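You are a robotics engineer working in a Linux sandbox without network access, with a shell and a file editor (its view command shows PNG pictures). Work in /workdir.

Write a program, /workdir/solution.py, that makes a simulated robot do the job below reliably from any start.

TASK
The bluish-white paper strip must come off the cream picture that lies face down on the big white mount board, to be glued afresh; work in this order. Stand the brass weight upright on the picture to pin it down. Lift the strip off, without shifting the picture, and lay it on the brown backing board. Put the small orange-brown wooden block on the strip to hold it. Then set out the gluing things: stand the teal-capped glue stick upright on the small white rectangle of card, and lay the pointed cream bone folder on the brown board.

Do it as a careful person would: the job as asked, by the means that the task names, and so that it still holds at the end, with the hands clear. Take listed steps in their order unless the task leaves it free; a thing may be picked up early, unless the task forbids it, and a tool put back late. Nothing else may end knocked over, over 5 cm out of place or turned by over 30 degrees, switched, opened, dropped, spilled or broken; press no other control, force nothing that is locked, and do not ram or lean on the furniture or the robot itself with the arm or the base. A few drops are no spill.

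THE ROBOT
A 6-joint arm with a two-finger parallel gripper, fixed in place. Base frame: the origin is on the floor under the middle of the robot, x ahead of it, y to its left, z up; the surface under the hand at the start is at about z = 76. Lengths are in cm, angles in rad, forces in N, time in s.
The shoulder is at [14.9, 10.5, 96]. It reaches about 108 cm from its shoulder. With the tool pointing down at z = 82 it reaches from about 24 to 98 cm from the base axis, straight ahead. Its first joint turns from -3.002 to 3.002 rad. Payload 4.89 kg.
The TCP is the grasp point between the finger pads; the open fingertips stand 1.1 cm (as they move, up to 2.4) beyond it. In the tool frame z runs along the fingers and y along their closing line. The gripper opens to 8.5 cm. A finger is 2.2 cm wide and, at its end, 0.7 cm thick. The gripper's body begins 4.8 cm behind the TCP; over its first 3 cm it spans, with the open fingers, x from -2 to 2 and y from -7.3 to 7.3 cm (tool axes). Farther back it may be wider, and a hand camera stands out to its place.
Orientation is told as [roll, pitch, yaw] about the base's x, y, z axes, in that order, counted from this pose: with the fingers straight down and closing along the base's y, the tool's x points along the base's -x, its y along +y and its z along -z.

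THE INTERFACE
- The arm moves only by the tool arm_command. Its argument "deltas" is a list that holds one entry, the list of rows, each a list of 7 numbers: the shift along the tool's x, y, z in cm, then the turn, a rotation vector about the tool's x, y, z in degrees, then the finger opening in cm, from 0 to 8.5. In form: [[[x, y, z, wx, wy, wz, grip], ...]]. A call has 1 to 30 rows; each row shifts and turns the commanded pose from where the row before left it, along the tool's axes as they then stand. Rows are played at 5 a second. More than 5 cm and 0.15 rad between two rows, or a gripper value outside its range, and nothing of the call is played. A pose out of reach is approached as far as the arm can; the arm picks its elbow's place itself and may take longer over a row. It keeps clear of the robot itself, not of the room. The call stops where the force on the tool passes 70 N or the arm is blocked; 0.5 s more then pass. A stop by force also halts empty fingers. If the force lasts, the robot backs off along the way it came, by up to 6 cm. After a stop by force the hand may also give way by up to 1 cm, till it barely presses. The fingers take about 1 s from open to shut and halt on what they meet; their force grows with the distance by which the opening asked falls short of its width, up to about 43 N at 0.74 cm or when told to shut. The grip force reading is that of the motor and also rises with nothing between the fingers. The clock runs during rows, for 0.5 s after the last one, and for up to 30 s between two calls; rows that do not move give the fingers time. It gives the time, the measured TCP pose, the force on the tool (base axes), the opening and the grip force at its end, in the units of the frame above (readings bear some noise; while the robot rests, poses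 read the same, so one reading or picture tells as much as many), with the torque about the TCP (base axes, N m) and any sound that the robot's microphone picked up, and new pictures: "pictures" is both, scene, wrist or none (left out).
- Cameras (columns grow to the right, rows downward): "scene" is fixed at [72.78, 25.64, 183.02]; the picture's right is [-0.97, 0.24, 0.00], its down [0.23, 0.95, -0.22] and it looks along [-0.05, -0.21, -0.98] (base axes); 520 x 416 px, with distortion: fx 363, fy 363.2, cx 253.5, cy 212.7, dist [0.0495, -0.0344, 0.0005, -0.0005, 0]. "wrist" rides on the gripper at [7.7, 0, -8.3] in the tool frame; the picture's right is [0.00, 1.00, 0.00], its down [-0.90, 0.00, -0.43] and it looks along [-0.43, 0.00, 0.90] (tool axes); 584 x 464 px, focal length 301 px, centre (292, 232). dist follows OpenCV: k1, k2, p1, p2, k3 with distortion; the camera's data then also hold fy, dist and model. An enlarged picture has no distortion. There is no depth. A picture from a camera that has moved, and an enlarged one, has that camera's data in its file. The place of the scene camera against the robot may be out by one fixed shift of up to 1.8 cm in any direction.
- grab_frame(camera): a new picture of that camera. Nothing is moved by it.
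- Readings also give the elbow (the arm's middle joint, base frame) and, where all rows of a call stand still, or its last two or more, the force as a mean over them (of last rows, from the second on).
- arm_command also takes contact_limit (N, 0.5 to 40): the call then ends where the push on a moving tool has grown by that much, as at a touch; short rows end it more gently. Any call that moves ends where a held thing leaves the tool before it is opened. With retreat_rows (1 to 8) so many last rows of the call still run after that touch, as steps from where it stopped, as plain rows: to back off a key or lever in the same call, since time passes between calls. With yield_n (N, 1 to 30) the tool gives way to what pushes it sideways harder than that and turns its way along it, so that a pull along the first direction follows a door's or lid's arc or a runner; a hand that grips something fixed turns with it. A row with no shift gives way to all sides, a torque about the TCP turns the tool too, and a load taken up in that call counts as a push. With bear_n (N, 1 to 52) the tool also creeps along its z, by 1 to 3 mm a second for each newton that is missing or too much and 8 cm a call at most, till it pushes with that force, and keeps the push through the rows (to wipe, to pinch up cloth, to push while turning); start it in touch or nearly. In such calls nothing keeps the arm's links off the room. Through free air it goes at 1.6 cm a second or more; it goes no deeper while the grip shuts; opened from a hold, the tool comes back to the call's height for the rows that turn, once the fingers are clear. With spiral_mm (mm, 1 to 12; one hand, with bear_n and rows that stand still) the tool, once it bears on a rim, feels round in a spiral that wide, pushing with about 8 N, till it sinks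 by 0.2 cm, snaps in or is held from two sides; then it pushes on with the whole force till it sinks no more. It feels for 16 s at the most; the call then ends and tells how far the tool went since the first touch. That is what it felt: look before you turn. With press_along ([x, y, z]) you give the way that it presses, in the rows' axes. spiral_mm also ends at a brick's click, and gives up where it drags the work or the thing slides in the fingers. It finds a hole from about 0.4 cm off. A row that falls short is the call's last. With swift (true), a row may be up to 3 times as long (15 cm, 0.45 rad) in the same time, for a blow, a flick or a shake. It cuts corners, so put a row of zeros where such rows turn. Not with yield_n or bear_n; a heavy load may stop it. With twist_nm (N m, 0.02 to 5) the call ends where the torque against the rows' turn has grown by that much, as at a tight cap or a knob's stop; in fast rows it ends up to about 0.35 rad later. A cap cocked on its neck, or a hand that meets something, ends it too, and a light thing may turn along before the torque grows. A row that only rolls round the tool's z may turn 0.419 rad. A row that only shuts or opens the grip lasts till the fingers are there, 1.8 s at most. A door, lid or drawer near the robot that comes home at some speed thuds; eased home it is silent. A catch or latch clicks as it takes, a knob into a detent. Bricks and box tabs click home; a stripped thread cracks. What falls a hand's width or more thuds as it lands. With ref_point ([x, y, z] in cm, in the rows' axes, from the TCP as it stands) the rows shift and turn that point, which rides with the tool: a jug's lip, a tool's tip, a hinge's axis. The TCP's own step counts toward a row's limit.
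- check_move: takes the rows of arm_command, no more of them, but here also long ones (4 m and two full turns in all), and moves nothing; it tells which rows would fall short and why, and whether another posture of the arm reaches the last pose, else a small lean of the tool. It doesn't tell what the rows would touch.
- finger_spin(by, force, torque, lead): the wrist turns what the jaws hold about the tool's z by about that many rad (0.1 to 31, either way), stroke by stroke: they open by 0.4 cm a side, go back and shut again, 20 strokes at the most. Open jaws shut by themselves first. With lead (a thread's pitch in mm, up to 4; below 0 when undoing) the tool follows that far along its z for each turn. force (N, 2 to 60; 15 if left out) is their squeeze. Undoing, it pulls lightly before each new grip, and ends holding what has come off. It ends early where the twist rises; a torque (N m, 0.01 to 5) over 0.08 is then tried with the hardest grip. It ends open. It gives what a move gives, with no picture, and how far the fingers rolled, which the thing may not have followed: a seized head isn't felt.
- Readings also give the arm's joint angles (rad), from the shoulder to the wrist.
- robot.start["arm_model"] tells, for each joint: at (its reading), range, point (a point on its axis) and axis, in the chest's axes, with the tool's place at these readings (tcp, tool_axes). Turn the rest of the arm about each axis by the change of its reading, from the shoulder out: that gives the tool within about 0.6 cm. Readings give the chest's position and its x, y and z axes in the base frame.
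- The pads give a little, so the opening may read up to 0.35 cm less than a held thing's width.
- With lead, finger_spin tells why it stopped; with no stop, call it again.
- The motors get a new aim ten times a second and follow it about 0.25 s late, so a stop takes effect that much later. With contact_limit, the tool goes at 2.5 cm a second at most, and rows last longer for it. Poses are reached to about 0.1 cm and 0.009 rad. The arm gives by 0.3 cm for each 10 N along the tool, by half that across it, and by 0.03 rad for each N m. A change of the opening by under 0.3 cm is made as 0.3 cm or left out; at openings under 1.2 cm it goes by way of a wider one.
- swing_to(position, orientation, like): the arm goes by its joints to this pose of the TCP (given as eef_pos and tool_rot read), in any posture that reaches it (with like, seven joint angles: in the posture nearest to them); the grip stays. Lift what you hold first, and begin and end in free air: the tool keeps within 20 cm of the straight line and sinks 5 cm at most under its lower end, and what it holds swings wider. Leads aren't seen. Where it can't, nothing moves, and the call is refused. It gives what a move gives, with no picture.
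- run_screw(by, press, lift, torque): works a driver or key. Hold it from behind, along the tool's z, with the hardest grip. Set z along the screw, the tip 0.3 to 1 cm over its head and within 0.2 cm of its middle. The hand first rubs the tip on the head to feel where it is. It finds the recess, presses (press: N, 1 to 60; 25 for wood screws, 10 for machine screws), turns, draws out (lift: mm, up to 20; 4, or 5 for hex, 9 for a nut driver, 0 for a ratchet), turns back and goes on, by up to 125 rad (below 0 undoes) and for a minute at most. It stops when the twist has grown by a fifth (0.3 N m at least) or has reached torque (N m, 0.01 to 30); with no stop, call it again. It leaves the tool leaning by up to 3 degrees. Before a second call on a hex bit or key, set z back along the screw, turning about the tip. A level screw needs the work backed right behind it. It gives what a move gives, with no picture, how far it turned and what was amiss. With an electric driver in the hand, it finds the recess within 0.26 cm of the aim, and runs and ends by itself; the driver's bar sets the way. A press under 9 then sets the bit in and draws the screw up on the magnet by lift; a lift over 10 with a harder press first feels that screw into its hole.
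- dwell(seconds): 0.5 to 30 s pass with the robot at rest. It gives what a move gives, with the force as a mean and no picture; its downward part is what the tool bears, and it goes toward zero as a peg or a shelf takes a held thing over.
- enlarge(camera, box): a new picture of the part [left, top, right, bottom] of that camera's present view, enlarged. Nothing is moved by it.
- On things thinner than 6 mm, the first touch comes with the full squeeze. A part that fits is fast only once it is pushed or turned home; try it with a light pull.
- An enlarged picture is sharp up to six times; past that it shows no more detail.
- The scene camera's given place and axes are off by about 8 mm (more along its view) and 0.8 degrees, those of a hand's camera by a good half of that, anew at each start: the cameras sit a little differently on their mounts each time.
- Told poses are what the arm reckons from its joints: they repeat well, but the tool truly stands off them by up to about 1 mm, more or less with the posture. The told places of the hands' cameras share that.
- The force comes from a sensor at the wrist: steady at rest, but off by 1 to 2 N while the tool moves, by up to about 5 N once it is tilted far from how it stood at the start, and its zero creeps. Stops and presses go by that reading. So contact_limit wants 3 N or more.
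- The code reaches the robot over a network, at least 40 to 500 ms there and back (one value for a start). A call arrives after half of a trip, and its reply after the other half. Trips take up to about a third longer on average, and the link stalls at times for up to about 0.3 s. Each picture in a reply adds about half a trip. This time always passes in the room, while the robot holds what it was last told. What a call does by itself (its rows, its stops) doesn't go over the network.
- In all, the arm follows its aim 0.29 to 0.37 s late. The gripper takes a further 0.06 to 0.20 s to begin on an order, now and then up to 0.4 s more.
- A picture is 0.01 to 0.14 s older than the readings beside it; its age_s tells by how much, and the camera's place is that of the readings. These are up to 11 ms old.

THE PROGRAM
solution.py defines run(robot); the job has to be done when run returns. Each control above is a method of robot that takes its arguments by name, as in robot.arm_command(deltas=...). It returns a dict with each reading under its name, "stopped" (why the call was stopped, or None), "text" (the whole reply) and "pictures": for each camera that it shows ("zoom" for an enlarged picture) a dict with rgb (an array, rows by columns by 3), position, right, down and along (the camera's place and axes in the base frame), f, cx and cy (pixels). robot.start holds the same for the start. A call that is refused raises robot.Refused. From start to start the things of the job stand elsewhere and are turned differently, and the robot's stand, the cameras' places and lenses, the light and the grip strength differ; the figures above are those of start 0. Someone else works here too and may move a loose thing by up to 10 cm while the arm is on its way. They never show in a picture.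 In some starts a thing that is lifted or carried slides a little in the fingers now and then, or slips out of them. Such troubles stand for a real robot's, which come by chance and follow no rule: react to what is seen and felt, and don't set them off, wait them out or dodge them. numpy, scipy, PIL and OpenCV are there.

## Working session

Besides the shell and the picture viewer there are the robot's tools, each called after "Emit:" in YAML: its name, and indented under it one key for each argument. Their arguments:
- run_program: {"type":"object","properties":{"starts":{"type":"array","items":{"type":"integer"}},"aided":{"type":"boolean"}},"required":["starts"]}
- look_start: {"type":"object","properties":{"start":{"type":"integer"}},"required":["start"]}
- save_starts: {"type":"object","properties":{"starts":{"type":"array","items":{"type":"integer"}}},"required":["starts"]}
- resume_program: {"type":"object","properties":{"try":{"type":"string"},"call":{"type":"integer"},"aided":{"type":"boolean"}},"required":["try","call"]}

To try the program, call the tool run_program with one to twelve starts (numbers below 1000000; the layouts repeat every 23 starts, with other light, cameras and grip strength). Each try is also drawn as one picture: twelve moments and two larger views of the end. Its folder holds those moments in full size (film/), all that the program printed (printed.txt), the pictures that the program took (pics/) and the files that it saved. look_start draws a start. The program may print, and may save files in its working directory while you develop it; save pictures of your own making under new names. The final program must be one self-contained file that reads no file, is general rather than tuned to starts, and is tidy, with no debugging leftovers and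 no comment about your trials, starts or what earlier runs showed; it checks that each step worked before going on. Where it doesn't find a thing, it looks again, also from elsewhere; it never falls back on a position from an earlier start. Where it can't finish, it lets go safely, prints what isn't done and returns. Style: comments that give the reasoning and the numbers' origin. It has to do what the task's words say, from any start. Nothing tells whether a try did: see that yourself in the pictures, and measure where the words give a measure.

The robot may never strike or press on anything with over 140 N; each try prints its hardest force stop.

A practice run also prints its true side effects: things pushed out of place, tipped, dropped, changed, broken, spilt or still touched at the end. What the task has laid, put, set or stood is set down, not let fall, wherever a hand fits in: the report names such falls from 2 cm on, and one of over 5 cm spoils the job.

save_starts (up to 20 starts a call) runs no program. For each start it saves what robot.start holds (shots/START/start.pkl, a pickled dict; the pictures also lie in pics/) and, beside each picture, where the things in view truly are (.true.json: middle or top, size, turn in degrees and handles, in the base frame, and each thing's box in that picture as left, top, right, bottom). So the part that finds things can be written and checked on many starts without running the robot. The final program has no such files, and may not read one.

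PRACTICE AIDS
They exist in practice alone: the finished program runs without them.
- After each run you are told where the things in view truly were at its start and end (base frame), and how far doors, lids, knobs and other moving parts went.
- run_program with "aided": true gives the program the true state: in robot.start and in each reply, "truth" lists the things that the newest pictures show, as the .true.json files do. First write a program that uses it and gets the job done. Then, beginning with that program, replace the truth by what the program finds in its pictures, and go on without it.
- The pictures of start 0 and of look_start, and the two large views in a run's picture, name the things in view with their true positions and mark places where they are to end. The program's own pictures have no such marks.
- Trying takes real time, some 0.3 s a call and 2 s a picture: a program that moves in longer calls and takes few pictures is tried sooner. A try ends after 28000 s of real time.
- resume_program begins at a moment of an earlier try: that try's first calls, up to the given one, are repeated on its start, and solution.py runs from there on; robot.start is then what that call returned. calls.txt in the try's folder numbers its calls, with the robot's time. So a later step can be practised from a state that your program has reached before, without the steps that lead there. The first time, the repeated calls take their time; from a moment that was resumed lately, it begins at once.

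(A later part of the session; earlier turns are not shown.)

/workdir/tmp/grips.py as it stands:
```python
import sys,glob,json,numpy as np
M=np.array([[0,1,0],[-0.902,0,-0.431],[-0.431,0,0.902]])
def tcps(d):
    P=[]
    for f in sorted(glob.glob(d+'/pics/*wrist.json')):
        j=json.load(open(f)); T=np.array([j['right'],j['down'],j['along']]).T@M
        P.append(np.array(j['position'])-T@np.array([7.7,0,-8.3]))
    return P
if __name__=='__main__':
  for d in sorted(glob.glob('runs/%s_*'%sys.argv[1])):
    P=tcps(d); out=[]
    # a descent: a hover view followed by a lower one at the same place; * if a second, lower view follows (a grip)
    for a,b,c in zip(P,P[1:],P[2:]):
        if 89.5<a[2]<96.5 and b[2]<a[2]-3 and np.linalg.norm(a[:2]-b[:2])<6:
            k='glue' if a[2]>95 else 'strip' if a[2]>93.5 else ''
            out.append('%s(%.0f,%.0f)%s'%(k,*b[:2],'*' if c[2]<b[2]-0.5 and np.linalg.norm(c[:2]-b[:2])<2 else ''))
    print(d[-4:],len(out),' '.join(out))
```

Emit:
run_program:
  starts: [5026,5027,5028,5029,5030,5031,5032,5033,5034,5035,5036,5037]
  aided: false

```text
start 5026: the program ran to its end; ended at 263 s after 146 calls; force stops 0; side effects: none; picture: runs/069_start5026/film.png
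truly, at the start (base frame, cm): brass paper weight middle [71.8, 1.7, 78.2], turned -67.0 degrees; watercolour picture middle [92.5, -22.0, 76.1], its own corners [[101.3, -35.8, 76.2], [100.2, -7.6, 76.2], [83.8, -8.2, 76.2], [84.9, -36.5, 76.2]], 100% lying open; picture's paper strip middle [85.7, -22.5, 76.2], its own corners [[89.2, -37.1, 76.3], [86.9, -7.5, 76.3], [82.2, -7.8, 76.2], [84.5, -37.5, 76.2]], 100% lying open; brown backing board middle [94.0, 20.0, 76.1], turned 90.0 degrees; pine offcut middle [85.5, 0.6, 76.7], turned -178.0 degrees; glue stick middle [66.8, -9.0, 80.8], turned 138.0 degrees; mount board offcut middle [56.3, -31.9, 76.1], turned -35.0 degrees; bone folder middle [72.8, -23.1, 76.3], turned 111.0 degrees; green pencil middle [54.5, -6.5, 76.4], turned 74.0 degrees; left turn button middle [64.7, 8.1, 79.2], turned to 0.0 degrees (shut 0.0, open 90.0); far turn button middle [51.0, 25.9, 79.2], turned to 0.0 degrees (shut 0.0, open 90.0)
truly, at the end (base frame, cm): brass paper weight middle [92.3, -14.7, 78.2], turned -6.0 degrees; watercolour picture middle [92.5, -22.0, 76.1], its own corners [[101.3, -35.8, 76.2], [100.2, -7.6, 76.2], [83.8, -8.2, 76.2], [84.9, -36.5, 76.2]], 100% lying open; picture's paper strip middle [92.8, 21.7, 76.4], its own corners [[95.1, 8.0, 76.4], [95.3, 35.5, 76.4], [90.6, 35.5, 76.3], [90.4, 8.0, 76.3]], 100% lying open; brown backing board middle [94.0, 20.1, 76.1], turned 90.0 degrees; pine offcut middle [92.7, 13.2, 77.0], turned -91.0 degrees; glue stick middle [56.3, -31.9, 81.0], turned 108.0 degrees; mount board offcut middle [56.3, -31.9, 76.1], turned -35.0 degrees; bone folder middle [86.5, 26.4, 76.6], turned -91.0 degrees; aluminium ruler middle [72.8, -48.3, 76.4], turned 92.0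 degrees; green pencil middle [54.5, -6.5, 76.4], turned 74.0 degrees; eraser middle [85.7, -47.5, 76.9], turned 33.0 degrees; second length of tape middle [85.9, -55.4, 77.5], its own corners [[86.9, -54.0, 76.1], [85.5, -57.2, 76.1], [85.5, -56.8, 79.0], [86.9, -54.1, 79.0]], 19% lying open; white mount board middle [92.4, -21.8, 76.1], turned 92.0 degrees
truly, parts that move: left turn button turns from 0 (shut) to 90 (open) degrees: 0 at the start, 0 to 0 on the way, 0 at the end; far turn button turns from 0 (shut) to 90 (open) degrees: 0 at the start, 0 to 0 on the way, 0 at the end; near turn button turns from 0 (shut) to 90 (open) degrees: 0 at the start, 0 to 0 on the way, 0 at the end; right turn button turns from 0 (shut) to 90 (open) degrees: 0 at the start, 0 to 0 on the way, 0 at the end

start 5027: the program ran to its end; ended at 351 s after 206 calls; force stops 0; side effects: none; picture: runs/069_start5027/film.png
truly, at the start (base frame, cm): brass paper weight middle [66.8, -9.6, 78.2], turned 138.0 degrees; watercolour picture middle [87.5, -27.0, 76.1], its own corners [[96.3, -40.8, 76.2], [95.2, -12.6, 76.2], [78.8, -13.2, 76.2], [79.9, -41.5, 76.2]], 100% lying open; picture's paper strip middle [80.7, -27.5, 76.2], its own corners [[84.2, -42.1, 76.3], [81.9, -12.5, 76.3], [77.2, -12.8, 76.2], [79.5, -42.5, 76.2]], 100% lying open; brown backing board middle [92.9, 16.6, 76.1], turned 106.0 degrees; pine offcut middle [62.5, -24.0, 76.7], turned -169.0 degrees; glue stick middle [63.5, -2.1, 80.8], turned 168.0 degrees; mount board offcut middle [61.7, -39.1, 76.1], turned -9.0 degrees; bone folder middle [69.5, -33.9, 76.3], turned 90.0 degrees; green pencil middle [49.5, -11.5, 76.4], turned 74.0 degrees; left turn button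 middle [59.7, 3.1, 79.2], turned to 0.0 degrees (shut 0.0, open 90.0); far turn button middle [46.0, 20.9, 79.2], turned to 0.0 degrees (shut 0.0, open 90.0); filler sheet middle [58.5, 22.1, 78.5], its own corners [[68.0, 6.6, 78.5], [68.0, 37.6, 78.5], [49.0, 37.6, 78.5], [49.0, 6.6, 78.5]], 100% lying open; white window mat middle [58.5, 22.1, 78.4], turned 90.0 degrees; pine picture frame middle [58.5, 22.1, 77.5], turned 90.0 degrees
truly, at the end (base frame, cm): brass paper weight middle [88.3, -33.8, 78.2], turned 86.0 degrees; watercolour picture middle [87.5, -27.0, 76.1], its own corners [[96.3, -40.8, 76.2], [95.2, -12.6, 76.2], [78.8, -13.2, 76.2], [79.9, -41.5, 76.2]], 100% lying open; picture's paper strip middle [93.1, 16.8, 76.4], its own corners [[99.0, 3.6, 76.4], [91.1, 31.1, 76.4], [86.7, 29.6, 76.3], [94.5, 2.5, 76.3]], 100% lying open; brown backing board middle [92.9, 16.6, 76.1], turned 106.0 degrees; pine offcut middle [95.2, 10.0, 77.0], turned 106.0 degrees; glue stick middle [61.7, -39.3, 81.0], turned 138.0 degrees; mount board offcut middle [61.7, -39.1, 76.1], turned -9.0 degrees; bone folder middle [85.7, 14.5, 76.6], turned -74.0 degrees; aluminium ruler middle [67.8, -53.3, 76.4], turned 92.0 degrees; eraser middle [80.7, -52.5, 76.9], turned 33.0 degrees; second length of tape middle [80.9, -60.4, 77.5], its own corners [[81.9, -59.0, 76.1], [80.5, -62.2, 76.1], [80.5, -61.8, 79.0], [81.9, -59.1, 79.0]], 19% lying open; third length of tape middle [83.6, -59.2, 77.5], its own corners [[85.1, -60.1, 76.1], [82.0, -59.0, 76.1], [81.9, -59.1, 79.0], [85.0, -60.0, 79.0]], 18% lying open; white mount board middle [87.4, -26.8, 76.1], turned 92.0 degrees; green pencil middle [49.5, -11.5, 76.4], turned 74.0 degrees; opened tape roll middle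 [82.9, -61.4, 77.5], turned 90.0 degrees
truly, parts that move: left turn button turns from 0 (shut) to 90 (open) degrees: 0 at the start, 0 to 0 on the way, 0 at the end; far turn button turns from 0 (shut) to 90 (open) degrees: 0 at the start, 0 to 0 on the way, 0 at the end; near turn button turns from 0 (shut) to 90 (open) degrees: 0 at the start, 0 to 0 on the way, 0 at the end; right turn button turns from 0 (shut) to 90 (open) degrees: 0 at the start, 0 to 0 on the way, 0 at the end

start 5028: the program ran to its end; ended at 429 s after 215 calls; force stops 0; side effects: none; picture: runs/069_start5028/film.png
truly, at the start (base frame, cm): brass paper weight middle [65.5, -22.4, 78.2], turned -157.0 degrees; watercolour picture middle [92.5, -32.1, 76.1], its own corners [[101.3, -45.9, 76.2], [100.2, -17.6, 76.2], [83.8, -18.2, 76.2], [84.9, -46.5, 76.2]], 100% lying open; picture's paper strip middle [85.7, -32.5, 76.2], its own corners [[89.2, -47.1, 76.3], [86.9, -17.5, 76.3], [82.2, -17.9, 76.2], [84.5, -47.5, 76.2]], 100% lying open; brown backing board middle [94.8, 14.8, 76.1], turned -106.0 degrees; pine offcut middle [59.6, -5.7, 76.7], turned 0.0 degrees; glue stick middle [53.8, -28.8, 80.8], turned -154.0 degrees; mount board offcut middle [64.6, -35.6, 76.1], turned -128.0 degrees; bone folder middle [71.3, -47.6, 76.3], turned -7.0 degrees; far turn button middle [51.1, 15.9, 79.2], turned to 0.0 degrees (shut 0.0, open 90.0); filler sheet middle [63.5, 17.1, 78.5], its own corners [[73.0, 1.6, 78.5], [73.0, 32.6, 78.5], [54.0, 32.6, 78.5], [54.0, 1.6, 78.5]], 100% lying open; white window mat middle [63.5, 17.1, 78.4], turned 90.0 degrees; clear acrylic pane middle [63.5, 17.1, 78.2], turned 90.0 degrees; pine picture frame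 middle [63.5, 17.1, 77.5], turned 90.0 degrees; right turn button middle [62.3, 36.1, 79.2], turned to 0.0 degrees (shut 0.0, open 90.0); near turn button middle [75.9, 18.3, 79.2], turned to 0.0 degrees (shut 0.0, open 90.0); left turn button middle [64.7, -1.9, 79.2], turned to 0.0 degrees (shut 0.0, open 90.0)
truly, at the end (base frame, cm): brass paper weight middle [92.9, -25.2, 78.2], turned -161.0 degrees; watercolour picture middle [92.6, -32.0, 76.1], its own corners [[101.2, -45.9, 76.2], [100.3, -17.6, 76.2], [83.9, -18.2, 76.2], [84.9, -46.5, 76.2]], 100% lying open; picture's paper strip middle [93.9, 16.2, 76.4], its own corners [[92.2, 2.4, 76.4], [100.0, 28.7, 76.4], [95.5, 30.0, 76.3], [87.8, 3.8, 76.3]], 100% lying open; brown backing board middle [94.8, 14.8, 76.1], turned -106.0 degrees; pine offcut middle [96.0, 24.6, 77.0], turned -106.0 degrees; glue stick middle [64.7, -35.7, 81.0], turned -154.0 degrees; mount board offcut middle [64.6, -35.6, 76.1], turned -128.0 degrees; bone folder middle [85.8, 11.0, 76.6], turned 74.0 degrees; green pencil middle [54.5, -16.5, 76.4], turned 74.0 degrees; aluminium ruler middle [72.8, -58.3, 76.4], turned 92.0 degrees; white mount board middle [92.4, -31.8, 76.1], turned 92.0 degrees; eraser middle [85.7, -57.6, 76.9], turned 33.0 degrees; left turn button middle [64.7, -1.9, 79.2], turned to 0.0 degrees (shut 0.0, open 90.0); second length of tape middle [85.8, -65.4, 77.5], its own corners [[86.9, -64.0, 76.1], [85.5, -67.3, 76.1], [85.5, -66.9, 79.0], [86.8, -64.1, 79.0]], 19% lying open; third length of tape middle [88.6, -64.2, 77.5], its own corners [[90.1, -65.1, 76.1], [87.0, -64.0, 76.1], [86.9, -64.1, 79.0], [90.0, -65.0, 79.0]], 18% lying open
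truly, parts that move: far turn button turns from 0 (shut) to 90 (open) degrees: 0 at the start, 0 to 0 on the way, 0 at the end; right turn button turns from 0 (shut) to 90 (open) degrees: 0 at the start, 0 to 0 on the way, 0 at the end; near turn button turns from 0 (shut) to 90 (open) degrees: 0 at the start, 0 to 0 on the way, 0 at the end; left turn button turns from 0 (shut) to 90 (open) degrees: 0 at the start, 0 to 0 on the way, 0 at the end

start 5029: the program ran to its end; ended at 297 s after 155 calls; force stops 0; side effects: none; picture: runs/069_start5029/film.png
truly, at the start (base frame, cm): brass paper weight middle [48.3, 76.2, 78.2], turned 62.0 degrees; watercolour picture middle [37.9, 47.5, 76.1], its own corners [[24.1, 38.7, 76.2], [52.4, 39.8, 76.2], [51.8, 56.2, 76.2], [23.5, 55.1, 76.2]], 100% lying open; picture's paper strip middle [37.5, 54.3, 76.2], its own corners [[22.9, 50.8, 76.3], [52.5, 53.1, 76.3], [52.1, 57.8, 76.2], [22.5, 55.5, 76.2]], 100% lying open; brown backing board middle [80.0, 44.0, 76.1], turned 2.0 degrees; pine offcut middle [47.6, 67.5, 76.7], turned 113.0 degrees; glue stick middle [63.4, 58.2, 80.8], turned -129.0 degrees; mount board offcut middle [30.9, 81.7, 76.1], turned -19.0 degrees; bone folder middle [34.1, 65.6, 76.3], turned -153.0 degrees; third length of tape middle [5.8, 51.4, 77.5], its own corners [[4.9, 49.9, 76.1], [6.0, 53.0, 76.1], [5.9, 53.1, 79.0], [5.0, 50.0, 79.0]], 18% lying open; opened tape roll middle [3.6, 52.1, 77.5], turned 0.0 degrees; first length of tape middle [1.6, 52.7, 77.6], its own corners [[2.7, 54.5, 76.1], [1.6, 50.6, 76.4], [1.6, 50.5, 79.0], [3.0, 54.5, 79.0]], 18% lying open; eraser middle [12.4, 54.3, 76.9], turned -57.0 degrees; aluminium ruler middle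 [11.7, 67.2, 76.4], turned 2.0 degrees
truly, at the end (base frame, cm): brass paper weight middle [31.2, 46.6, 78.2], turned 62.0 degrees; watercolour picture middle [37.9, 47.5, 76.1], its own corners [[24.1, 38.7, 76.2], [52.4, 39.9, 76.2], [51.7, 56.3, 76.2], [23.5, 55.1, 76.2]], 100% lying open; picture's paper strip middle [79.4, 46.0, 76.4], its own corners [[65.2, 43.2, 76.4], [93.7, 44.0, 76.4], [93.6, 48.7, 76.3], [65.0, 47.9, 76.3]], 100% lying open; brown backing board middle [80.0, 44.0, 76.1], turned 2.0 degrees; pine offcut middle [73.2, 45.8, 77.0], turned 1.0 degrees; glue stick middle [30.8, 81.8, 81.0], turned -99.0 degrees; mount board offcut middle [30.9, 81.7, 76.1], turned -19.0 degrees; bone folder middle [80.1, 37.0, 76.6], turned -179.0 degrees; green pencil middle [53.5, 85.5, 76.4], turned -16.0 degrees; aluminium ruler middle [11.7, 67.2, 76.4], turned 2.0 degrees; eraser middle [12.4, 54.3, 76.9], turned -57.0 degrees; white mount board middle [38.2, 47.6, 76.1], turned 2.0 degrees; left turn button middle [68.1, 75.3, 79.2], turned to 0.0 degrees (shut 0.0, open 90.0)
truly, parts that move: left turn button turns from 0 (shut) to 90 (open) degrees: 0 at the start, 0 to 0 on the way, 0 at the end; far turn button turns from 0 (shut) to 90 (open) degrees: 0 at the start, 0 to 0 on the way, 0 at the end; near turn button turns from 0 (shut) to 90 (open) degrees: 0 at the start, 0 to 0 on the way, 0 at the end

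start 5030: the program ran to its end; ended at 271 s after 151 calls; force stops 0; side effects: none; picture: runs/069_start5030/film.png
truly, at the start (base frame, cm): brass paper weight middle [65.8, -6.6, 78.2], turned -80.0 degrees; watercolour picture middle [92.5, -27.0, 76.1], its own corners [[101.3, -40.8, 76.2], [100.2, -12.6, 76.2], [83.8, -13.2, 76.2], [84.9, -41.5, 76.2]], 100% lying open; picture's paper strip middle [85.7, -27.5, 76.2], its own corners [[89.2, -42.1, 76.3], [86.9, -12.5, 76.3], [82.2, -12.8, 76.2], [84.5, -42.5, 76.2]], 100% lying open; brown backing board middle [97.5, 18.4, 76.1], turned 79.0 degrees; pine offcut middle [78.1, -31.0, 76.7], turned -94.0 degrees; glue stick middle [62.2, -16.1, 80.8], turned -101.0 degrees; mount board offcut middle [58.8, -36.8, 76.1], turned 39.0 degrees; bone folder middle [73.3, -41.2, 76.3], turned -82.0 degrees; left turn button middle [64.7, 3.1, 79.2], turned to 0.0 degrees (shut 0.0, open 90.0); far turn button middle [51.0, 20.9, 79.2], turned to 0.0 degrees (shut 0.0, open 90.0); filler sheet middle [63.5, 22.1, 78.5], its own corners [[73.0, 6.6, 78.5], [73.0, 37.6, 78.5], [54.0, 37.6, 78.5], [54.0, 6.6, 78.5]], 100% lying open; white window mat middle [63.5, 22.1, 78.4], turned 90.0 degrees; clear acrylic pane middle [63.5, 22.1, 78.2], turned 90.0 degrees; pine picture frame middle [63.5, 22.1, 77.5], turned 90.0 degrees; near turn button middle [75.9, 23.3, 79.2], turned to 0.0 degrees (shut 0.0, open 90.0); green pencil middle [54.5, -11.5, 76.4], turned 74.0 degrees
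truly, at the end (base frame, cm): brass paper weight middle [92.1, -19.9, 78.2], turned -111.0 degrees; watercolour picture middle [92.5, -27.0, 76.1], its own corners [[101.3, -40.8, 76.2], [100.2, -12.5, 76.2], [83.8, -13.2, 76.2], [84.9, -41.5, 76.2]], 100% lying open; picture's paper strip middle [96.0, 18.7, 76.4], its own corners [[95.5, 4.1, 76.4], [101.6, 32.1, 76.4], [97.1, 33.3, 76.3], [91.0, 4.9, 76.3]], 100% lying open; brown backing board middle [97.5, 18.4, 76.1], turned 79.0 degrees; pine offcut middle [94.4, 11.8, 77.0], turned 77.0 degrees; glue stick middle [58.7, -36.8, 81.0], turned -130.0 degrees; mount board offcut middle [58.8, -36.8, 76.1], turned 39.0 degrees; bone folder middle [90.6, 25.9, 76.6], turned 79.0 degrees; aluminium ruler middle [72.8, -53.3, 76.4], turned 92.0 degrees; green pencil middle [54.5, -11.5, 76.4], turned 74.0 degrees; eraser middle [85.7, -52.5, 76.9], turned 33.0 degrees; white mount board middle [92.4, -26.8, 76.1], turned 92.0 degrees; second length of tape middle [85.9, -60.4, 77.5], its own corners [[86.9, -59.0, 76.1], [85.5, -62.2, 76.1], [85.5, -61.8, 79.0], [86.9, -59.1, 79.0]], 19% lying open; third length of tape middle [88.6, -59.2, 77.5], its own corners [[90.1, -60.1, 76.1], [87.0, -59.0, 76.1], [86.9, -59.1, 79.0], [90.0, -60.0, 79.0]], 18% lying open; opened tape roll middle [87.9, -61.4, 77.5], turned 90.0 degrees
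truly, parts that move: left turn button turns from 0 (shut) to 90 (open) degrees: 0 at the start, 0 to 0 on the way, 0 at the end; far turn button turns from 0 (shut) to 90 (open) degrees: 0 at the start, 0 to 0 on the way, 0 at the end; near turn button turns from 0 (shut) to 90 (open) degrees: 0 at the start, 0 to 0 on the way, 0 at the end; right turn button turns from 0 (shut) to 90 (open) degrees: 0 at the start, 0 to 0 on the way, 0 at the end

start 5031: the program ran to its end; ended at 324 s after 153 calls; force stops 0; side effects: none; picture: runs/069_start5031/film.png
truly, at the start (base frame, cm): brass paper weight middle [74.8, -10.0, 78.2], turned 89.0 degrees; watercolour picture middle [92.5, -27.1, 76.1], its own corners [[101.3, -40.9, 76.2], [100.2, -12.6, 76.2], [83.8, -13.2, 76.2], [84.9, -41.5, 76.2]], 100% lying open; picture's paper strip middle [85.7, -27.5, 76.2], its own corners [[89.2, -42.1, 76.3], [86.9, -12.5, 76.3], [82.2, -12.9, 76.2], [84.5, -42.5, 76.2]], 100% lying open; brown backing board middle [95.1, 18.6, 76.1], turned 87.0 degrees; pine offcut middle [72.7, -26.2, 76.7], turned -35.0 degrees; glue stick middle [61.5, -16.5, 80.8], turned -77.0 degrees; mount board offcut middle [50.8, -42.0, 76.1], turned 101.0 degrees; bone folder middle [74.1, -38.9, 76.3], turned -73.0 degrees; green pencil middle [54.5, -11.5, 76.4], turned 74.0 degrees; left turn button middle [64.7, 3.1, 79.2], turned to 0.0 degrees (shut 0.0, open 90.0); aluminium ruler middle [72.8, -53.3, 76.4], turned 92.0 degrees
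truly, at the end (base frame, cm): brass paper weight middle [92.2, -19.9, 78.2], turned 89.0 degrees; watercolour picture middle [92.6, -27.1, 76.1], its own corners [[101.4, -40.8, 76.2], [100.1, -12.6, 76.2], [83.8, -13.3, 76.2], [85.0, -41.5, 76.2]], 100% lying open; picture's paper strip middle [93.3, 17.8, 76.4], its own corners [[94.9, 3.9, 76.4], [96.7, 31.3, 76.4], [92.1, 31.7, 76.3], [90.3, 4.1, 76.3]], 100% lying open; brown backing board middle [95.1, 18.6, 76.1], turned 87.0 degrees; pine offcut middle [93.0, 11.5, 77.0], turned 87.0 degrees; glue stick middle [50.8, -42.0, 81.0], turned -107.0 degrees; mount board offcut middle [50.8, -42.0, 76.1], turned 101.0 degrees; bone folder middle [87.4, 24.7, 76.6], turned 88.0 degrees; aluminium ruler middle [72.8, -53.3, 76.4], turned 92.0 degrees; green pencil middle [54.5, -11.5, 76.4], turned 74.0 degrees; eraser middle [85.7, -52.6, 76.9], turned 33.0 degrees
truly, parts that move: left turn button turns from 0 (shut) to 90 (open) degrees: 0 at the start, 0 to 0 on the way, 0 at the end; near turn button turns from 0 (shut) to 90 (open) degrees: 0 at the start, 0 to 0 on the way, 0 at the end; far turn button turns from 0 (shut) to 90 (open) degrees: 0 at the start, 0 to 0 on the way, 0 at the end; right turn button turns from 0 (shut) to 90 (open) degrees: 0 at the start, 0 to 0 on the way, 0 at the end

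start 5032: the program ran to its end; ended at 266 s after 148 calls; force stops 0; side effects: none; picture: runs/069_start5032/film.png
truly, at the start (base frame, cm): brass paper weight middle [78.9, 0.9, 78.2], turned -112.0 degrees; watercolour picture middle [87.5, -22.0, 76.1], its own corners [[96.3, -35.8, 76.2], [95.2, -7.6, 76.2], [78.8, -8.2, 76.2], [79.9, -36.5, 76.2]], 100% lying open; picture's paper strip middle [80.7, -22.5, 76.2], its own corners [[84.2, -37.1, 76.3], [81.9, -7.5, 76.3], [77.2, -7.8, 76.2], [79.5, -37.5, 76.2]], 100% lying open; brown backing board middle [89.2, 28.4, 76.1], turned 74.0 degrees; pine offcut middle [69.2, -10.9, 76.7], turned 135.0 degrees; glue stick middle [69.1, -18.6, 80.8], turned -164.0 degrees; mount board offcut middle [47.0, -23.1, 76.1], turned 104.0 degrees; bone folder middle [67.4, -24.0, 76.3], turned 5.0 degrees; green pencil middle [49.5, -6.5, 76.4], turned 74.0 degrees; left turn button middle [59.7, 8.1, 79.2], turned to 0.0 degrees (shut 0.0, open 90.0); white mount board middle [87.4, -21.8, 76.1], turned 92.0 degrees
truly, at the end (base frame, cm): brass paper weight middle [88.3, -28.8, 78.2], turned -143.0 degrees; watercolour picture middle [87.5, -22.0, 76.1], its own corners [[96.3, -35.8, 76.2], [95.1, -7.6, 76.2], [78.8, -8.2, 76.2], [79.9, -36.5, 76.2]], 100% lying open; picture's paper strip middle [90.9, 26.2, 76.4], its own corners [[89.1, 12.4, 76.4], [97.5, 38.5, 76.4], [93.1, 40.0, 76.3], [84.6, 13.7, 76.3]], 100% lying open; brown backing board middle [89.2, 28.4, 76.1], turned 74.0 degrees; pine offcut middle [89.1, 21.0, 77.0], turned -108.0 degrees; glue stick middle [47.2, -23.3, 81.0], turned -164.0 degrees; mount board offcut middle [47.0, -23.1, 76.1], turned 104.0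 degrees; bone folder middle [81.8, 30.5, 76.6], turned 74.0 degrees; green pencil middle [49.5, -6.5, 76.4], turned 74.0 degrees; left turn button middle [59.7, 8.1, 79.2], turned to 0.0 degrees (shut 0.0, open 90.0); aluminium ruler middle [67.8, -48.3, 76.4], turned 92.0 degrees
truly, parts that move: left turn button turns from 0 (shut) to 90 (open) degrees: 0 at the start, 0 to 0 on the way, 0 at the end; near turn button turns from 0 (shut) to 90 (open) degrees: 0 at the start, 0 to 0 on the way, 0 at the end; far turn button turns from 0 (shut) to 90 (open) degrees: 0 at the start, 0 to 0 on the way, 0 at the end; right turn button turns from 0 (shut) to 90 (open) degrees: 0 at the start, 0 to 0 on the way, 0 at the end

start 5033: the program ran to its end; ended at 384 s after 193 calls; force stops 0; side effects: none; picture: runs/069_start5033/film.png
truly, at the start (base frame, cm): brass paper weight middle [75.9, 47.6, 78.2], turned 179.0 degrees; watercolour picture middle [39.2, 42.1, 76.1], its own corners [[23.2, 45.7, 76.2], [44.0, 26.5, 76.2], [55.1, 38.5, 76.2], [34.4, 57.7, 76.2]], 100% lying open; picture's paper strip middle [43.7, 47.2, 76.2], its own corners [[30.9, 55.1, 76.3], [53.5, 35.8, 76.3], [56.5, 39.3, 76.2], [33.9, 58.7, 76.2]], 100% lying open; brown backing board middle [76.7, 5.5, 76.1], turned 138.0 degrees; pine offcut middle [63.3, 38.7, 76.7], turned -41.0 degrees; glue stick middle [70.5, 36.1, 80.8], turned -138.0 degrees; mount board offcut middle [57.1, 65.8, 76.1], turned -111.0 degrees; bone folder middle [66.3, 50.5, 76.3], turned 45.0 degrees; white mount board middle [39.5, 42.0, 76.1], turned -43.0 degrees
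truly, at the end (base frame, cm): brass paper weight middle [32.9, 45.5, 78.2], turned 136.0 degrees; watercolour picture middle [39.4, 42.0, 76.1], its own corners [[23.4, 45.5, 76.2], [44.2, 26.3, 76.2], [55.3, 38.4, 76.2], [34.5, 57.6, 76.2]], 100% lying open; picture's paper strip middle [78.8, 6.4, 76.4], its own corners [[67.0, 13.7, 76.4], [87.4, -4.6, 76.4], [90.6, -1.2, 76.3], [70.1, 17.2, 76.3]], 100% lying open; brown backing board middle [76.7, 5.5, 76.1], turned 138.0 degrees; pine offcut middle [82.9, 2.8, 77.0], turned -42.0 degrees; glue stick middle [57.2, 66.0, 81.0], turned -108.0 degrees; mount board offcut middle [57.1, 65.8, 76.1], turned -111.0 degrees; bone folder middle [71.4, 0.4, 76.6], turned -42.0 degrees; green pencil middle [77.1, 58.0, 76.4], turned -61.0 degrees; aluminium ruler middle [34.5, 74.6, 76.4], turned -43.0 degrees; white mount board middle [39.5, 42.0, 76.1], turned -43.0 degrees; left turn button middle [80.2, 40.4, 79.2], turned to 0.0 degrees (shut 0.0, open 90.0); third length of tape middle [19.2, 67.6, 77.5], its own corners [[17.6, 67.2, 76.1], [20.5, 68.6, 76.1], [20.5, 68.7, 79.0], [17.6, 67.2, 79.0]], 18% lying open
truly, parts that move: left turn button turns from 0 (shut) to 90 (open) degrees: 0 at the start, 0 to 0 on the way, 0 at the end; far turn button turns from 0 (shut) to 90 (open) degrees: 0 at the start, 0 to 0 on the way, 0 at the end; near turn button turns from 0 (shut) to 90 (open) degrees: 0 at the start, 0 to 0 on the way, 0 at the end; right turn button turns from 0 (shut) to 90 (open) degrees: 0 at the start, 0 to 0 on the way, 0 at the end

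start 5034: the program ran to its end; ended at 276 s after 158 calls; force stops 0; side effects: none; picture: runs/069_start5034/film.png
truly, at the start (base frame, cm): brass paper weight middle [70.7, -12.7, 78.2], turned 112.0 degrees; watercolour picture middle [87.5, -27.0, 76.1], its own corners [[96.3, -40.8, 76.2], [95.2, -12.6, 76.2], [78.8, -13.2, 76.2], [79.9, -41.5, 76.2]], 100% lying open; picture's paper strip middle [80.7, -27.5, 76.2], its own corners [[84.2, -42.1, 76.3], [81.9, -12.5, 76.3], [77.2, -12.8, 76.2], [79.5, -42.5, 76.2]], 100% lying open; brown backing board middle [89.5, 17.4, 76.1], turned 78.0 degrees; pine offcut middle [59.9, -16.2, 76.7], turned -4.0 degrees; glue stick middle [57.0, -5.0, 80.8], turned 5.0 degrees; mount board offcut middle [52.8, -37.6, 76.1], turned 112.0 degrees; bone folder middle [70.0, -25.0, 76.3], turned -83.0 degrees; green pencil middle [49.5, -11.5, 76.4], turned 74.0 degrees; left turn button middle [59.7, 3.1, 79.2], turned to 0.0 degrees (shut 0.0, open 90.0); far turn button middle [46.0, 20.9, 79.2], turned to 0.0 degrees (shut 0.0, open 90.0); filler sheet middle [58.5, 22.1, 78.5], its own corners [[68.0, 6.6, 78.5], [68.0, 37.6, 78.5], [49.0, 37.6, 78.5], [49.0, 6.6, 78.5]], 100% lying open; white window mat middle [58.5, 22.1, 78.4], turned 90.0 degrees; clear acrylic pane middle [58.5, 22.1, 78.2], turned 90.0 degrees; pine picture frame middle [58.5, 22.1, 77.5], turned 90.0 degrees; near turn button middle [70.9, 23.3, 79.2], turned to 0.0 degrees (shut 0.0, open 90.0)
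truly, at the end (base frame, cm): brass paper weight middle [88.2, -33.9, 78.2], turned 142.0 degrees; watercolour picture middle [87.5, -27.0, 76.1], its own corners [[96.3, -40.8, 76.2], [95.2, -12.6, 76.2], [78.8, -13.2, 76.2], [79.9, -41.5, 76.2]], 100% lying open; picture's paper strip middle [92.0, 18.2, 76.4], its own corners [[92.1, 4.2, 76.4], [97.5, 31.0, 76.4], [93.0, 32.3, 76.3], [87.5, 4.9, 76.3]], 100% lying open; brown backing board middle [89.5, 17.4, 76.1], turned 78.0 degrees; pine offcut middle [93.2, 23.5, 77.0], turned 78.0 degrees; glue stick middle [52.9, -37.8, 81.0], turned -25.0 degrees; mount board offcut middle [52.8, -37.6, 76.1], turned 112.0 degrees; bone folder middle [82.1, 18.9, 76.6], turned 78.0 degrees; aluminium ruler middle [67.8, -53.3, 76.4], turned 92.0 degrees; green pencil middle [49.5, -11.5, 76.4], turned 74.0 degrees; eraser middle [80.7, -52.5, 76.9], turned 33.0 degrees; second length of tape middle [80.9, -60.4, 77.5], its own corners [[81.9, -59.0, 76.1], [80.5, -62.2, 76.1], [80.5, -61.8, 79.0], [81.9, -59.1, 79.0]], 19% lying open; white mount board middle [87.4, -26.8, 76.1], turned 92.0 degrees; third length of tape middle [83.6, -59.2, 77.5], its own corners [[85.1, -60.1, 76.1], [82.0, -59.0, 76.1], [81.9, -59.1, 79.0], [85.0, -60.0, 79.0]], 18% lying open
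truly, parts that move: left turn button turns from 0 (shut) to 90 (open) degrees: 0 at the start, 0 to 0 on the way, 0 at the end; far turn button turns from 0 (shut) to 90 (open) degrees: 0 at the start, 0 to 0 on the way, 0 at the end; near turn button turns from 0 (shut) to 90 (open) degrees: 0 at the start, 0 to 0 on the way, 0 at the end; right turn button turns from 0 (shut) to 90 (open) degrees: 0 at the start, 0 to 0 on the way, 0 at the end

start 5035: the program ran to its end; ended at 327 s after 165 calls; force stops 0; side effects: none; picture: runs/069_start5035/film.png
truly, at the start (base frame, cm): brass paper weight middle [63.1, -2.6, 78.2], turned 67.0 degrees; watercolour picture middle [87.5, -22.0, 76.1], its own corners [[96.3, -35.8, 76.2], [95.2, -7.6, 76.2], [78.8, -8.2, 76.2], [79.9, -36.5, 76.2]], 100% lying open; picture's paper strip middle [80.7, -22.5, 76.2], its own corners [[84.2, -37.1, 76.3], [81.9, -7.5, 76.3], [77.2, -7.8, 76.2], [79.5, -37.5, 76.2]], 100% lying open; brown backing board middle [90.0, 22.6, 76.1], turned -74.0 degrees; pine offcut middle [69.0, -16.3, 76.7], turned 5.0 degrees; glue stick middle [65.4, -22.2, 80.8], turned 71.0 degrees; mount board offcut middle [49.5, -26.3, 76.1], turned -166.0 degrees; bone folder middle [62.2, -34.5, 76.3], turned -112.0 degrees; left turn button middle [59.7, 8.1, 79.2], turned to 0.0 degrees (shut 0.0, open 90.0); far turn button middle [46.0, 25.9, 79.2], turned to 0.0 degrees (shut 0.0, open 90.0); filler sheet middle [58.5, 27.1, 78.5], its own corners [[68.0, 11.6, 78.5], [68.0, 42.6, 78.5], [49.0, 42.6, 78.5], [49.0, 11.6, 78.5]], 100% lying open; white window mat middle [58.5, 27.1, 78.4], turned 90.0 degrees; pine picture frame middle [58.5, 27.1, 77.5],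 turned 90.0 degrees; green pencil middle [49.5, -6.5, 76.4], turned 74.0 degrees; near turn button middle [70.9, 28.3, 79.2], turned to 0.0 degrees (shut 0.0, open 90.0); right turn button middle [57.3, 46.1, 79.2], turned to 0.0 degrees (shut 0.0, open 90.0)
truly, at the end (base frame, cm): brass paper weight middle [88.4, -28.8, 78.2], turned 37.0 degrees; watercolour picture middle [87.5, -22.0, 76.1], its own corners [[96.3, -35.8, 76.2], [95.1, -7.5, 76.2], [78.7, -8.2, 76.2], [79.9, -36.5, 76.2]], 100% lying open; picture's paper strip middle [91.4, 24.5, 76.4], its own corners [[97.4, 12.0, 76.4], [89.8, 38.4, 76.4], [85.3, 37.1, 76.3], [93.0, 10.7, 76.3]], 100% lying open; brown backing board middle [90.0, 22.6, 76.1], turned -74.0 degrees; pine offcut middle [90.1, 29.5, 77.0], turned 106.0 degrees; glue stick middle [49.6, -26.2, 81.0], turned 71.0 degrees; mount board offcut middle [49.5, -26.3, 76.1], turned -166.0 degrees; bone folder middle [82.8, 20.7, 76.6], turned -74.0 degrees; green pencil middle [49.5, -6.5, 76.4], turned 74.0 degrees; aluminium ruler middle [67.8, -48.3, 76.4], turned 92.0 degrees; left turn button middle [59.7, 8.1, 79.2], turned to 0.0 degrees (shut 0.0, open 90.0); eraser middle [80.7, -47.5, 76.9], turned 33.0 degrees
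truly, parts that move: left turn button turns from 0 (shut) to 90 (open) degrees: 0 at the start, 0 to 0 on the way, 0 at the end; far turn button turns from 0 (shut) to 90 (open) degrees: 0 at the start, 0 to 0 on the way, 0 at the end; near turn button turns from 0 (shut) to 90 (open) degrees: 0 at the start, 0 to 0 on the way, 0 at the end; right turn button turns from 0 (shut) to 90 (open) degrees: 0 at the start, 0 to 0 on the way, 0 at the end

start 5036: the program ran to its end; ended at 278 s after 142 calls; force stops 0; side effects: none; picture: runs/069_start5036/film.png
truly, at the start (base frame, cm): brass paper weight middle [63.4, -49.9, 78.2], turned -15.0 degrees; watercolour picture middle [47.5, -27.9, 76.1], its own corners [[38.7, -14.1, 76.2], [39.8, -42.4, 76.2], [56.2, -41.8, 76.2], [55.1, -13.5, 76.2]], 100% lying open; picture's paper strip middle [54.3, -27.5, 76.2], its own corners [[50.8, -12.9, 76.3], [53.1, -42.5, 76.3], [57.8, -42.1, 76.2], [55.5, -12.5, 76.2]], 100% lying open; brown backing board middle [46.0, -70.0, 76.1], turned -90.0 degrees; pine offcut middle [73.3, -22.7, 76.7], turned 50.0 degrees; glue stick middle [78.8, -37.9, 80.8], turned -106.0 degrees; mount board offcut middle [87.0, -24.3, 76.1], turned -49.0 degrees; bone folder middle [82.1, -8.4, 76.3], turned 172.0 degrees; eraser middle [54.3, -2.4, 76.9], turned -147.0 degrees; third length of tape middle [51.4, 4.2, 77.5], its own corners [[49.9, 5.1, 76.1], [53.0, 4.0, 76.1], [53.1, 4.1, 79.0], [50.0, 5.0, 79.0]], 18% lying open; opened tape roll middle [52.1, 6.4, 77.5], turned -90.0 degrees; aluminium ruler middle [67.2, -1.7, 76.4], turned -88.0 degrees; white mount board middle [47.6, -28.2, 76.1], turned -88.0 degrees
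truly, at the end (base frame, cm): brass paper weight middle [46.5, -21.4, 78.2], turned -17.0 degrees; watercolour picture middle [47.5, -27.9, 76.1], its own corners [[38.7, -14.1, 76.2], [39.8, -42.4, 76.2], [56.2, -41.8, 76.2], [55.1, -13.5, 76.2]], 100% lying open; picture's paper strip middle [48.3, -68.8, 76.4], its own corners [[45.9, -55.0, 76.4], [46.2, -82.5, 76.4], [50.9, -82.4, 76.3], [50.5, -55.0, 76.3]], 99% lying open; brown backing board middle [46.0, -70.0, 76.1], turned -90.0 degrees; pine offcut middle [48.3, -63.3, 77.0], turned -89.0 degrees; glue stick middle [87.0, -24.5, 81.0], turned -106.0 degrees; mount board offcut middle [87.0, -24.3, 76.1], turned -49.0 degrees; bone folder middle [38.5, -70.1, 76.6], turned 90.0 degrees; green pencil middle [85.5, -43.5, 76.4], turned -106.0 degrees; aluminium ruler middle [67.2, -1.7, 76.4], turned -88.0 degrees; left turn button middle [75.3, -58.1, 79.2], turned to 0.0 degrees (shut 0.0, open 90.0)
truly, parts that move: left turn button turns from 0 (shut) to 90 (open) degrees: 0 at the start, 0 to 0 on the way, 0 at the end; near turn button turns from 0 (shut) to 90 (open) degrees: 0 at the start, 0 to 0 on the way, 0 at the end; far turn button turns from 0 (shut) to 90 (open) degrees: 0 at the start, 0 to 0 on the way, 0 at the end; right turn button turns from 0 (shut) to 90 (open) degrees: 0 at the start, 0 to 0 on the way, 0 at the end

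start 5037: the program ran to its end; ended at 272 s after 149 calls; force stops 0; side effects: none; picture: runs/069_start5037/film.png
truly, at the start (base frame, cm): brass paper weight middle [68.5, -2.3, 78.2], turned 161.0 degrees; watercolour picture middle [87.5, -27.0, 76.1], its own corners [[96.3, -40.8, 76.2], [95.2, -12.6, 76.2], [78.8, -13.2, 76.2], [79.9, -41.5, 76.2]], 100% lying open; picture's paper strip middle [80.7, -27.5, 76.2], its own corners [[84.2, -42.1, 76.3], [81.9, -12.5, 76.3], [77.2, -12.8, 76.2], [79.5, -42.5, 76.2]], 100% lying open; brown backing board middle [88.5, 28.7, 76.1], turned -102.0 degrees; pine offcut middle [65.4, -20.0, 76.7], turned -49.0 degrees; glue stick middle [61.0, -11.3, 80.8], turned 128.0 degrees; mount board offcut middle [51.2, -33.9, 76.1], turned -21.0 degrees; bone folder middle [66.3, -33.6, 76.3], turned -163.0 degrees; green pencil middle [49.5, -11.5, 76.4], turned 74.0 degrees; left turn button middle [59.7, 3.1, 79.2], turned to 0.0 degrees (shut 0.0, open 90.0); white mount board middle [87.4, -26.8, 76.1], turned 92.0 degrees; aluminium ruler middle [67.8, -53.3, 76.4], turned 92.0 degrees
truly, at the end (base frame, cm): brass paper weight middle [88.7, -33.6, 78.2], turned -139.0 degrees; watercolour picture middle [87.6, -27.0, 76.1], its own corners [[96.2, -40.9, 76.2], [95.3, -12.6, 76.2], [78.9, -13.2, 76.2], [79.9, -41.4, 76.2]], 100% lying open; picture's paper strip middle [90.8, 29.6, 76.4], its own corners [[90.3, 15.7, 76.4], [96.0, 42.6, 76.4], [91.4, 43.6, 76.3], [85.7, 16.7, 76.3]], 100% lying open; brown backing board middle [88.5, 28.7, 76.1], turned -102.0 degrees; pine offcut middle [92.0, 34.8, 77.0], turned -102.0 degrees; glue stick middle [51.3, -33.8, 81.0], turned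 98.0 degrees; mount board offcut middle [51.2, -33.9, 76.1], turned -21.0 degrees; bone folder middle [81.2, 30.3, 76.6], turned -102.0 degrees; green pencil middle [49.5, -11.5, 76.4], turned 74.0 degrees; aluminium ruler middle [67.8, -53.3, 76.4], turned 92.0 degrees; eraser middle [80.7, -52.5, 76.9], turned 33.0 degrees; left turn button middle [59.7, 3.1, 79.2], turned to 0.0 degrees (shut 0.0, open 90.0); white mount board middle [87.4, -26.8, 76.1], turned 92.0 degrees
truly, parts that move: left turn button turns from 0 (shut) to 90 (open) degrees: 0 at the start, 0 to 0 on the way, 0 at the end; near turn button turns from 0 (shut) to 90 (open) degrees: 0 at the start, 0 to 0 on the way, 0 at the end; far turn button turns from 0 (shut) to 90 (open) degrees: 0 at the start, 0 to 0 on the way, 0 at the end; right turn button turns from 0 (shut) to 90 (open) degrees: 0 at the start, 0 to 0 on the way, 0 at the end
```

```bash
cd /workdir && python3 tmp/grips.py 069; cat runs/069_*/printed.txt; md5sum solution.py runs/069_start5037/solution.py; grep -nE "truth|open\(|pickle|print\(" solution.py; python3 - <<'E'
from PIL import Image, ImageDraw
import glob,os
ds=sorted(glob.glob('runs/069_*'))
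W,H=375,300
M=Image.new('RGB',(W*4,H*3))
for i,d in enumerate(ds):
    fs=[f for f in sorted(glob.glob(d+'/film/*')) if f.endswith(('.png','.jpg'))]
    im=Image.open(d+'/film.png').convert('RGB').crop((995,400,1245,600)) if len(fs)<12 else Image.open(fs[11]).convert('RGB')
    im=im.resize((W,H),Image.LANCZOS); ImageDraw.Draw(im).text((5,5),d[-4:],fill=(255,255,0))
    M.paste(im,((i%4)*W,(i//4)*H))
M.save('tmp/end069.png')
E
```

```text
5026 5 (72,2)* strip(86,-22) (86,1)* glue(67,-9)* (73,-23)*
5027 8 (67,-10)* (69,-22) (70,-19)* strip(81,-27) (63,-24)* glue(63,-2)* (69,-34)* (74,-6)*
5028 8 (66,-22)* strip(86,-32) (60,-6)* glue(54,-28)* (71,-47)* (77,-32)* (73,-22) (68,-14)*
5029 5 (48,76)* strip(37,54) (47,68)* glue(63,58)* (34,66)*
5030 5 (66,-6)* strip(85,-27) (78,-31)* glue(62,-16)* (73,-41)*
5031 5 (75,-10)* strip(86,-28) (73,-26)* glue(62,-17)* (74,-39)*
5032 5 (79,1)* strip(80,-22) (69,-11)* glue(69,-18)* (67,-24)*
5033 7 (76,48)* strip(44,47) (63,39)* glue(70,36)* (66,51)* (63,28)* (64,27)*
5034 5 (71,-13)* strip(81,-28) (60,-16)* glue(57,-5)* (70,-25)*
5035 6 (63,-3)* strip(81,-23) (70,-16)* glue(66,-22)* (62,-35)* (66,-30)*
5036 5 (63,-50)* strip(54,-28) (73,-23)* glue(79,-38)* (82,-9)*
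5037 5 (69,-2)* strip(81,-27) (66,-20)* glue(61,-11)* (66,-33)*
9bc0f9964d1e0febd9d81bd6171e39ed  solution.py
9bc0f9964d1e0febd9d81bd6171e39ed  runs/069_start5037/solution.py
1400:        print(f"Stopped: {trouble}. Not done:", "; ".join(text for text in steps if text in undone + [current]))
```

View /workdir/tmp/end069.png

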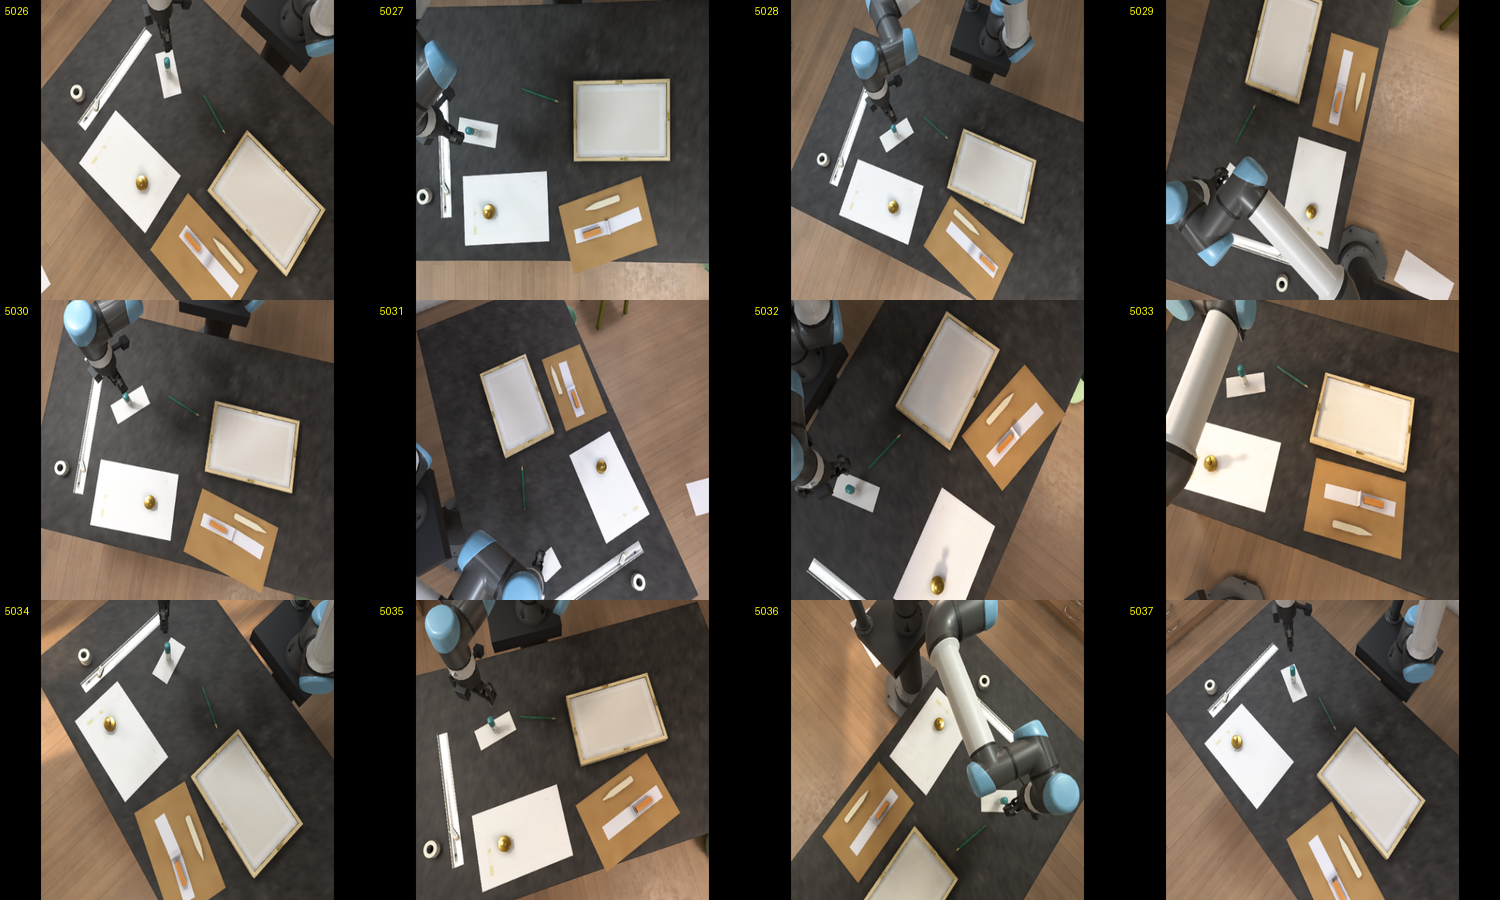

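```bash
cd /workdir && md5sum solution.py tmp/final_069.py && python3 -c "import ast;ast.parse(open('solution.py').read());print('parses')" && wc -l solution.py && grep -nE "truth|open\(|pickle|imwrite|\.save\(|np\.load" solution.py || true
```

```text
9bc0f9964d1e0febd9d81bd6171e39ed  solution.py
9bc0f9964d1e0febd9d81bd6171e39ed  tmp/final_069.py
parses
1402 solution.py
```

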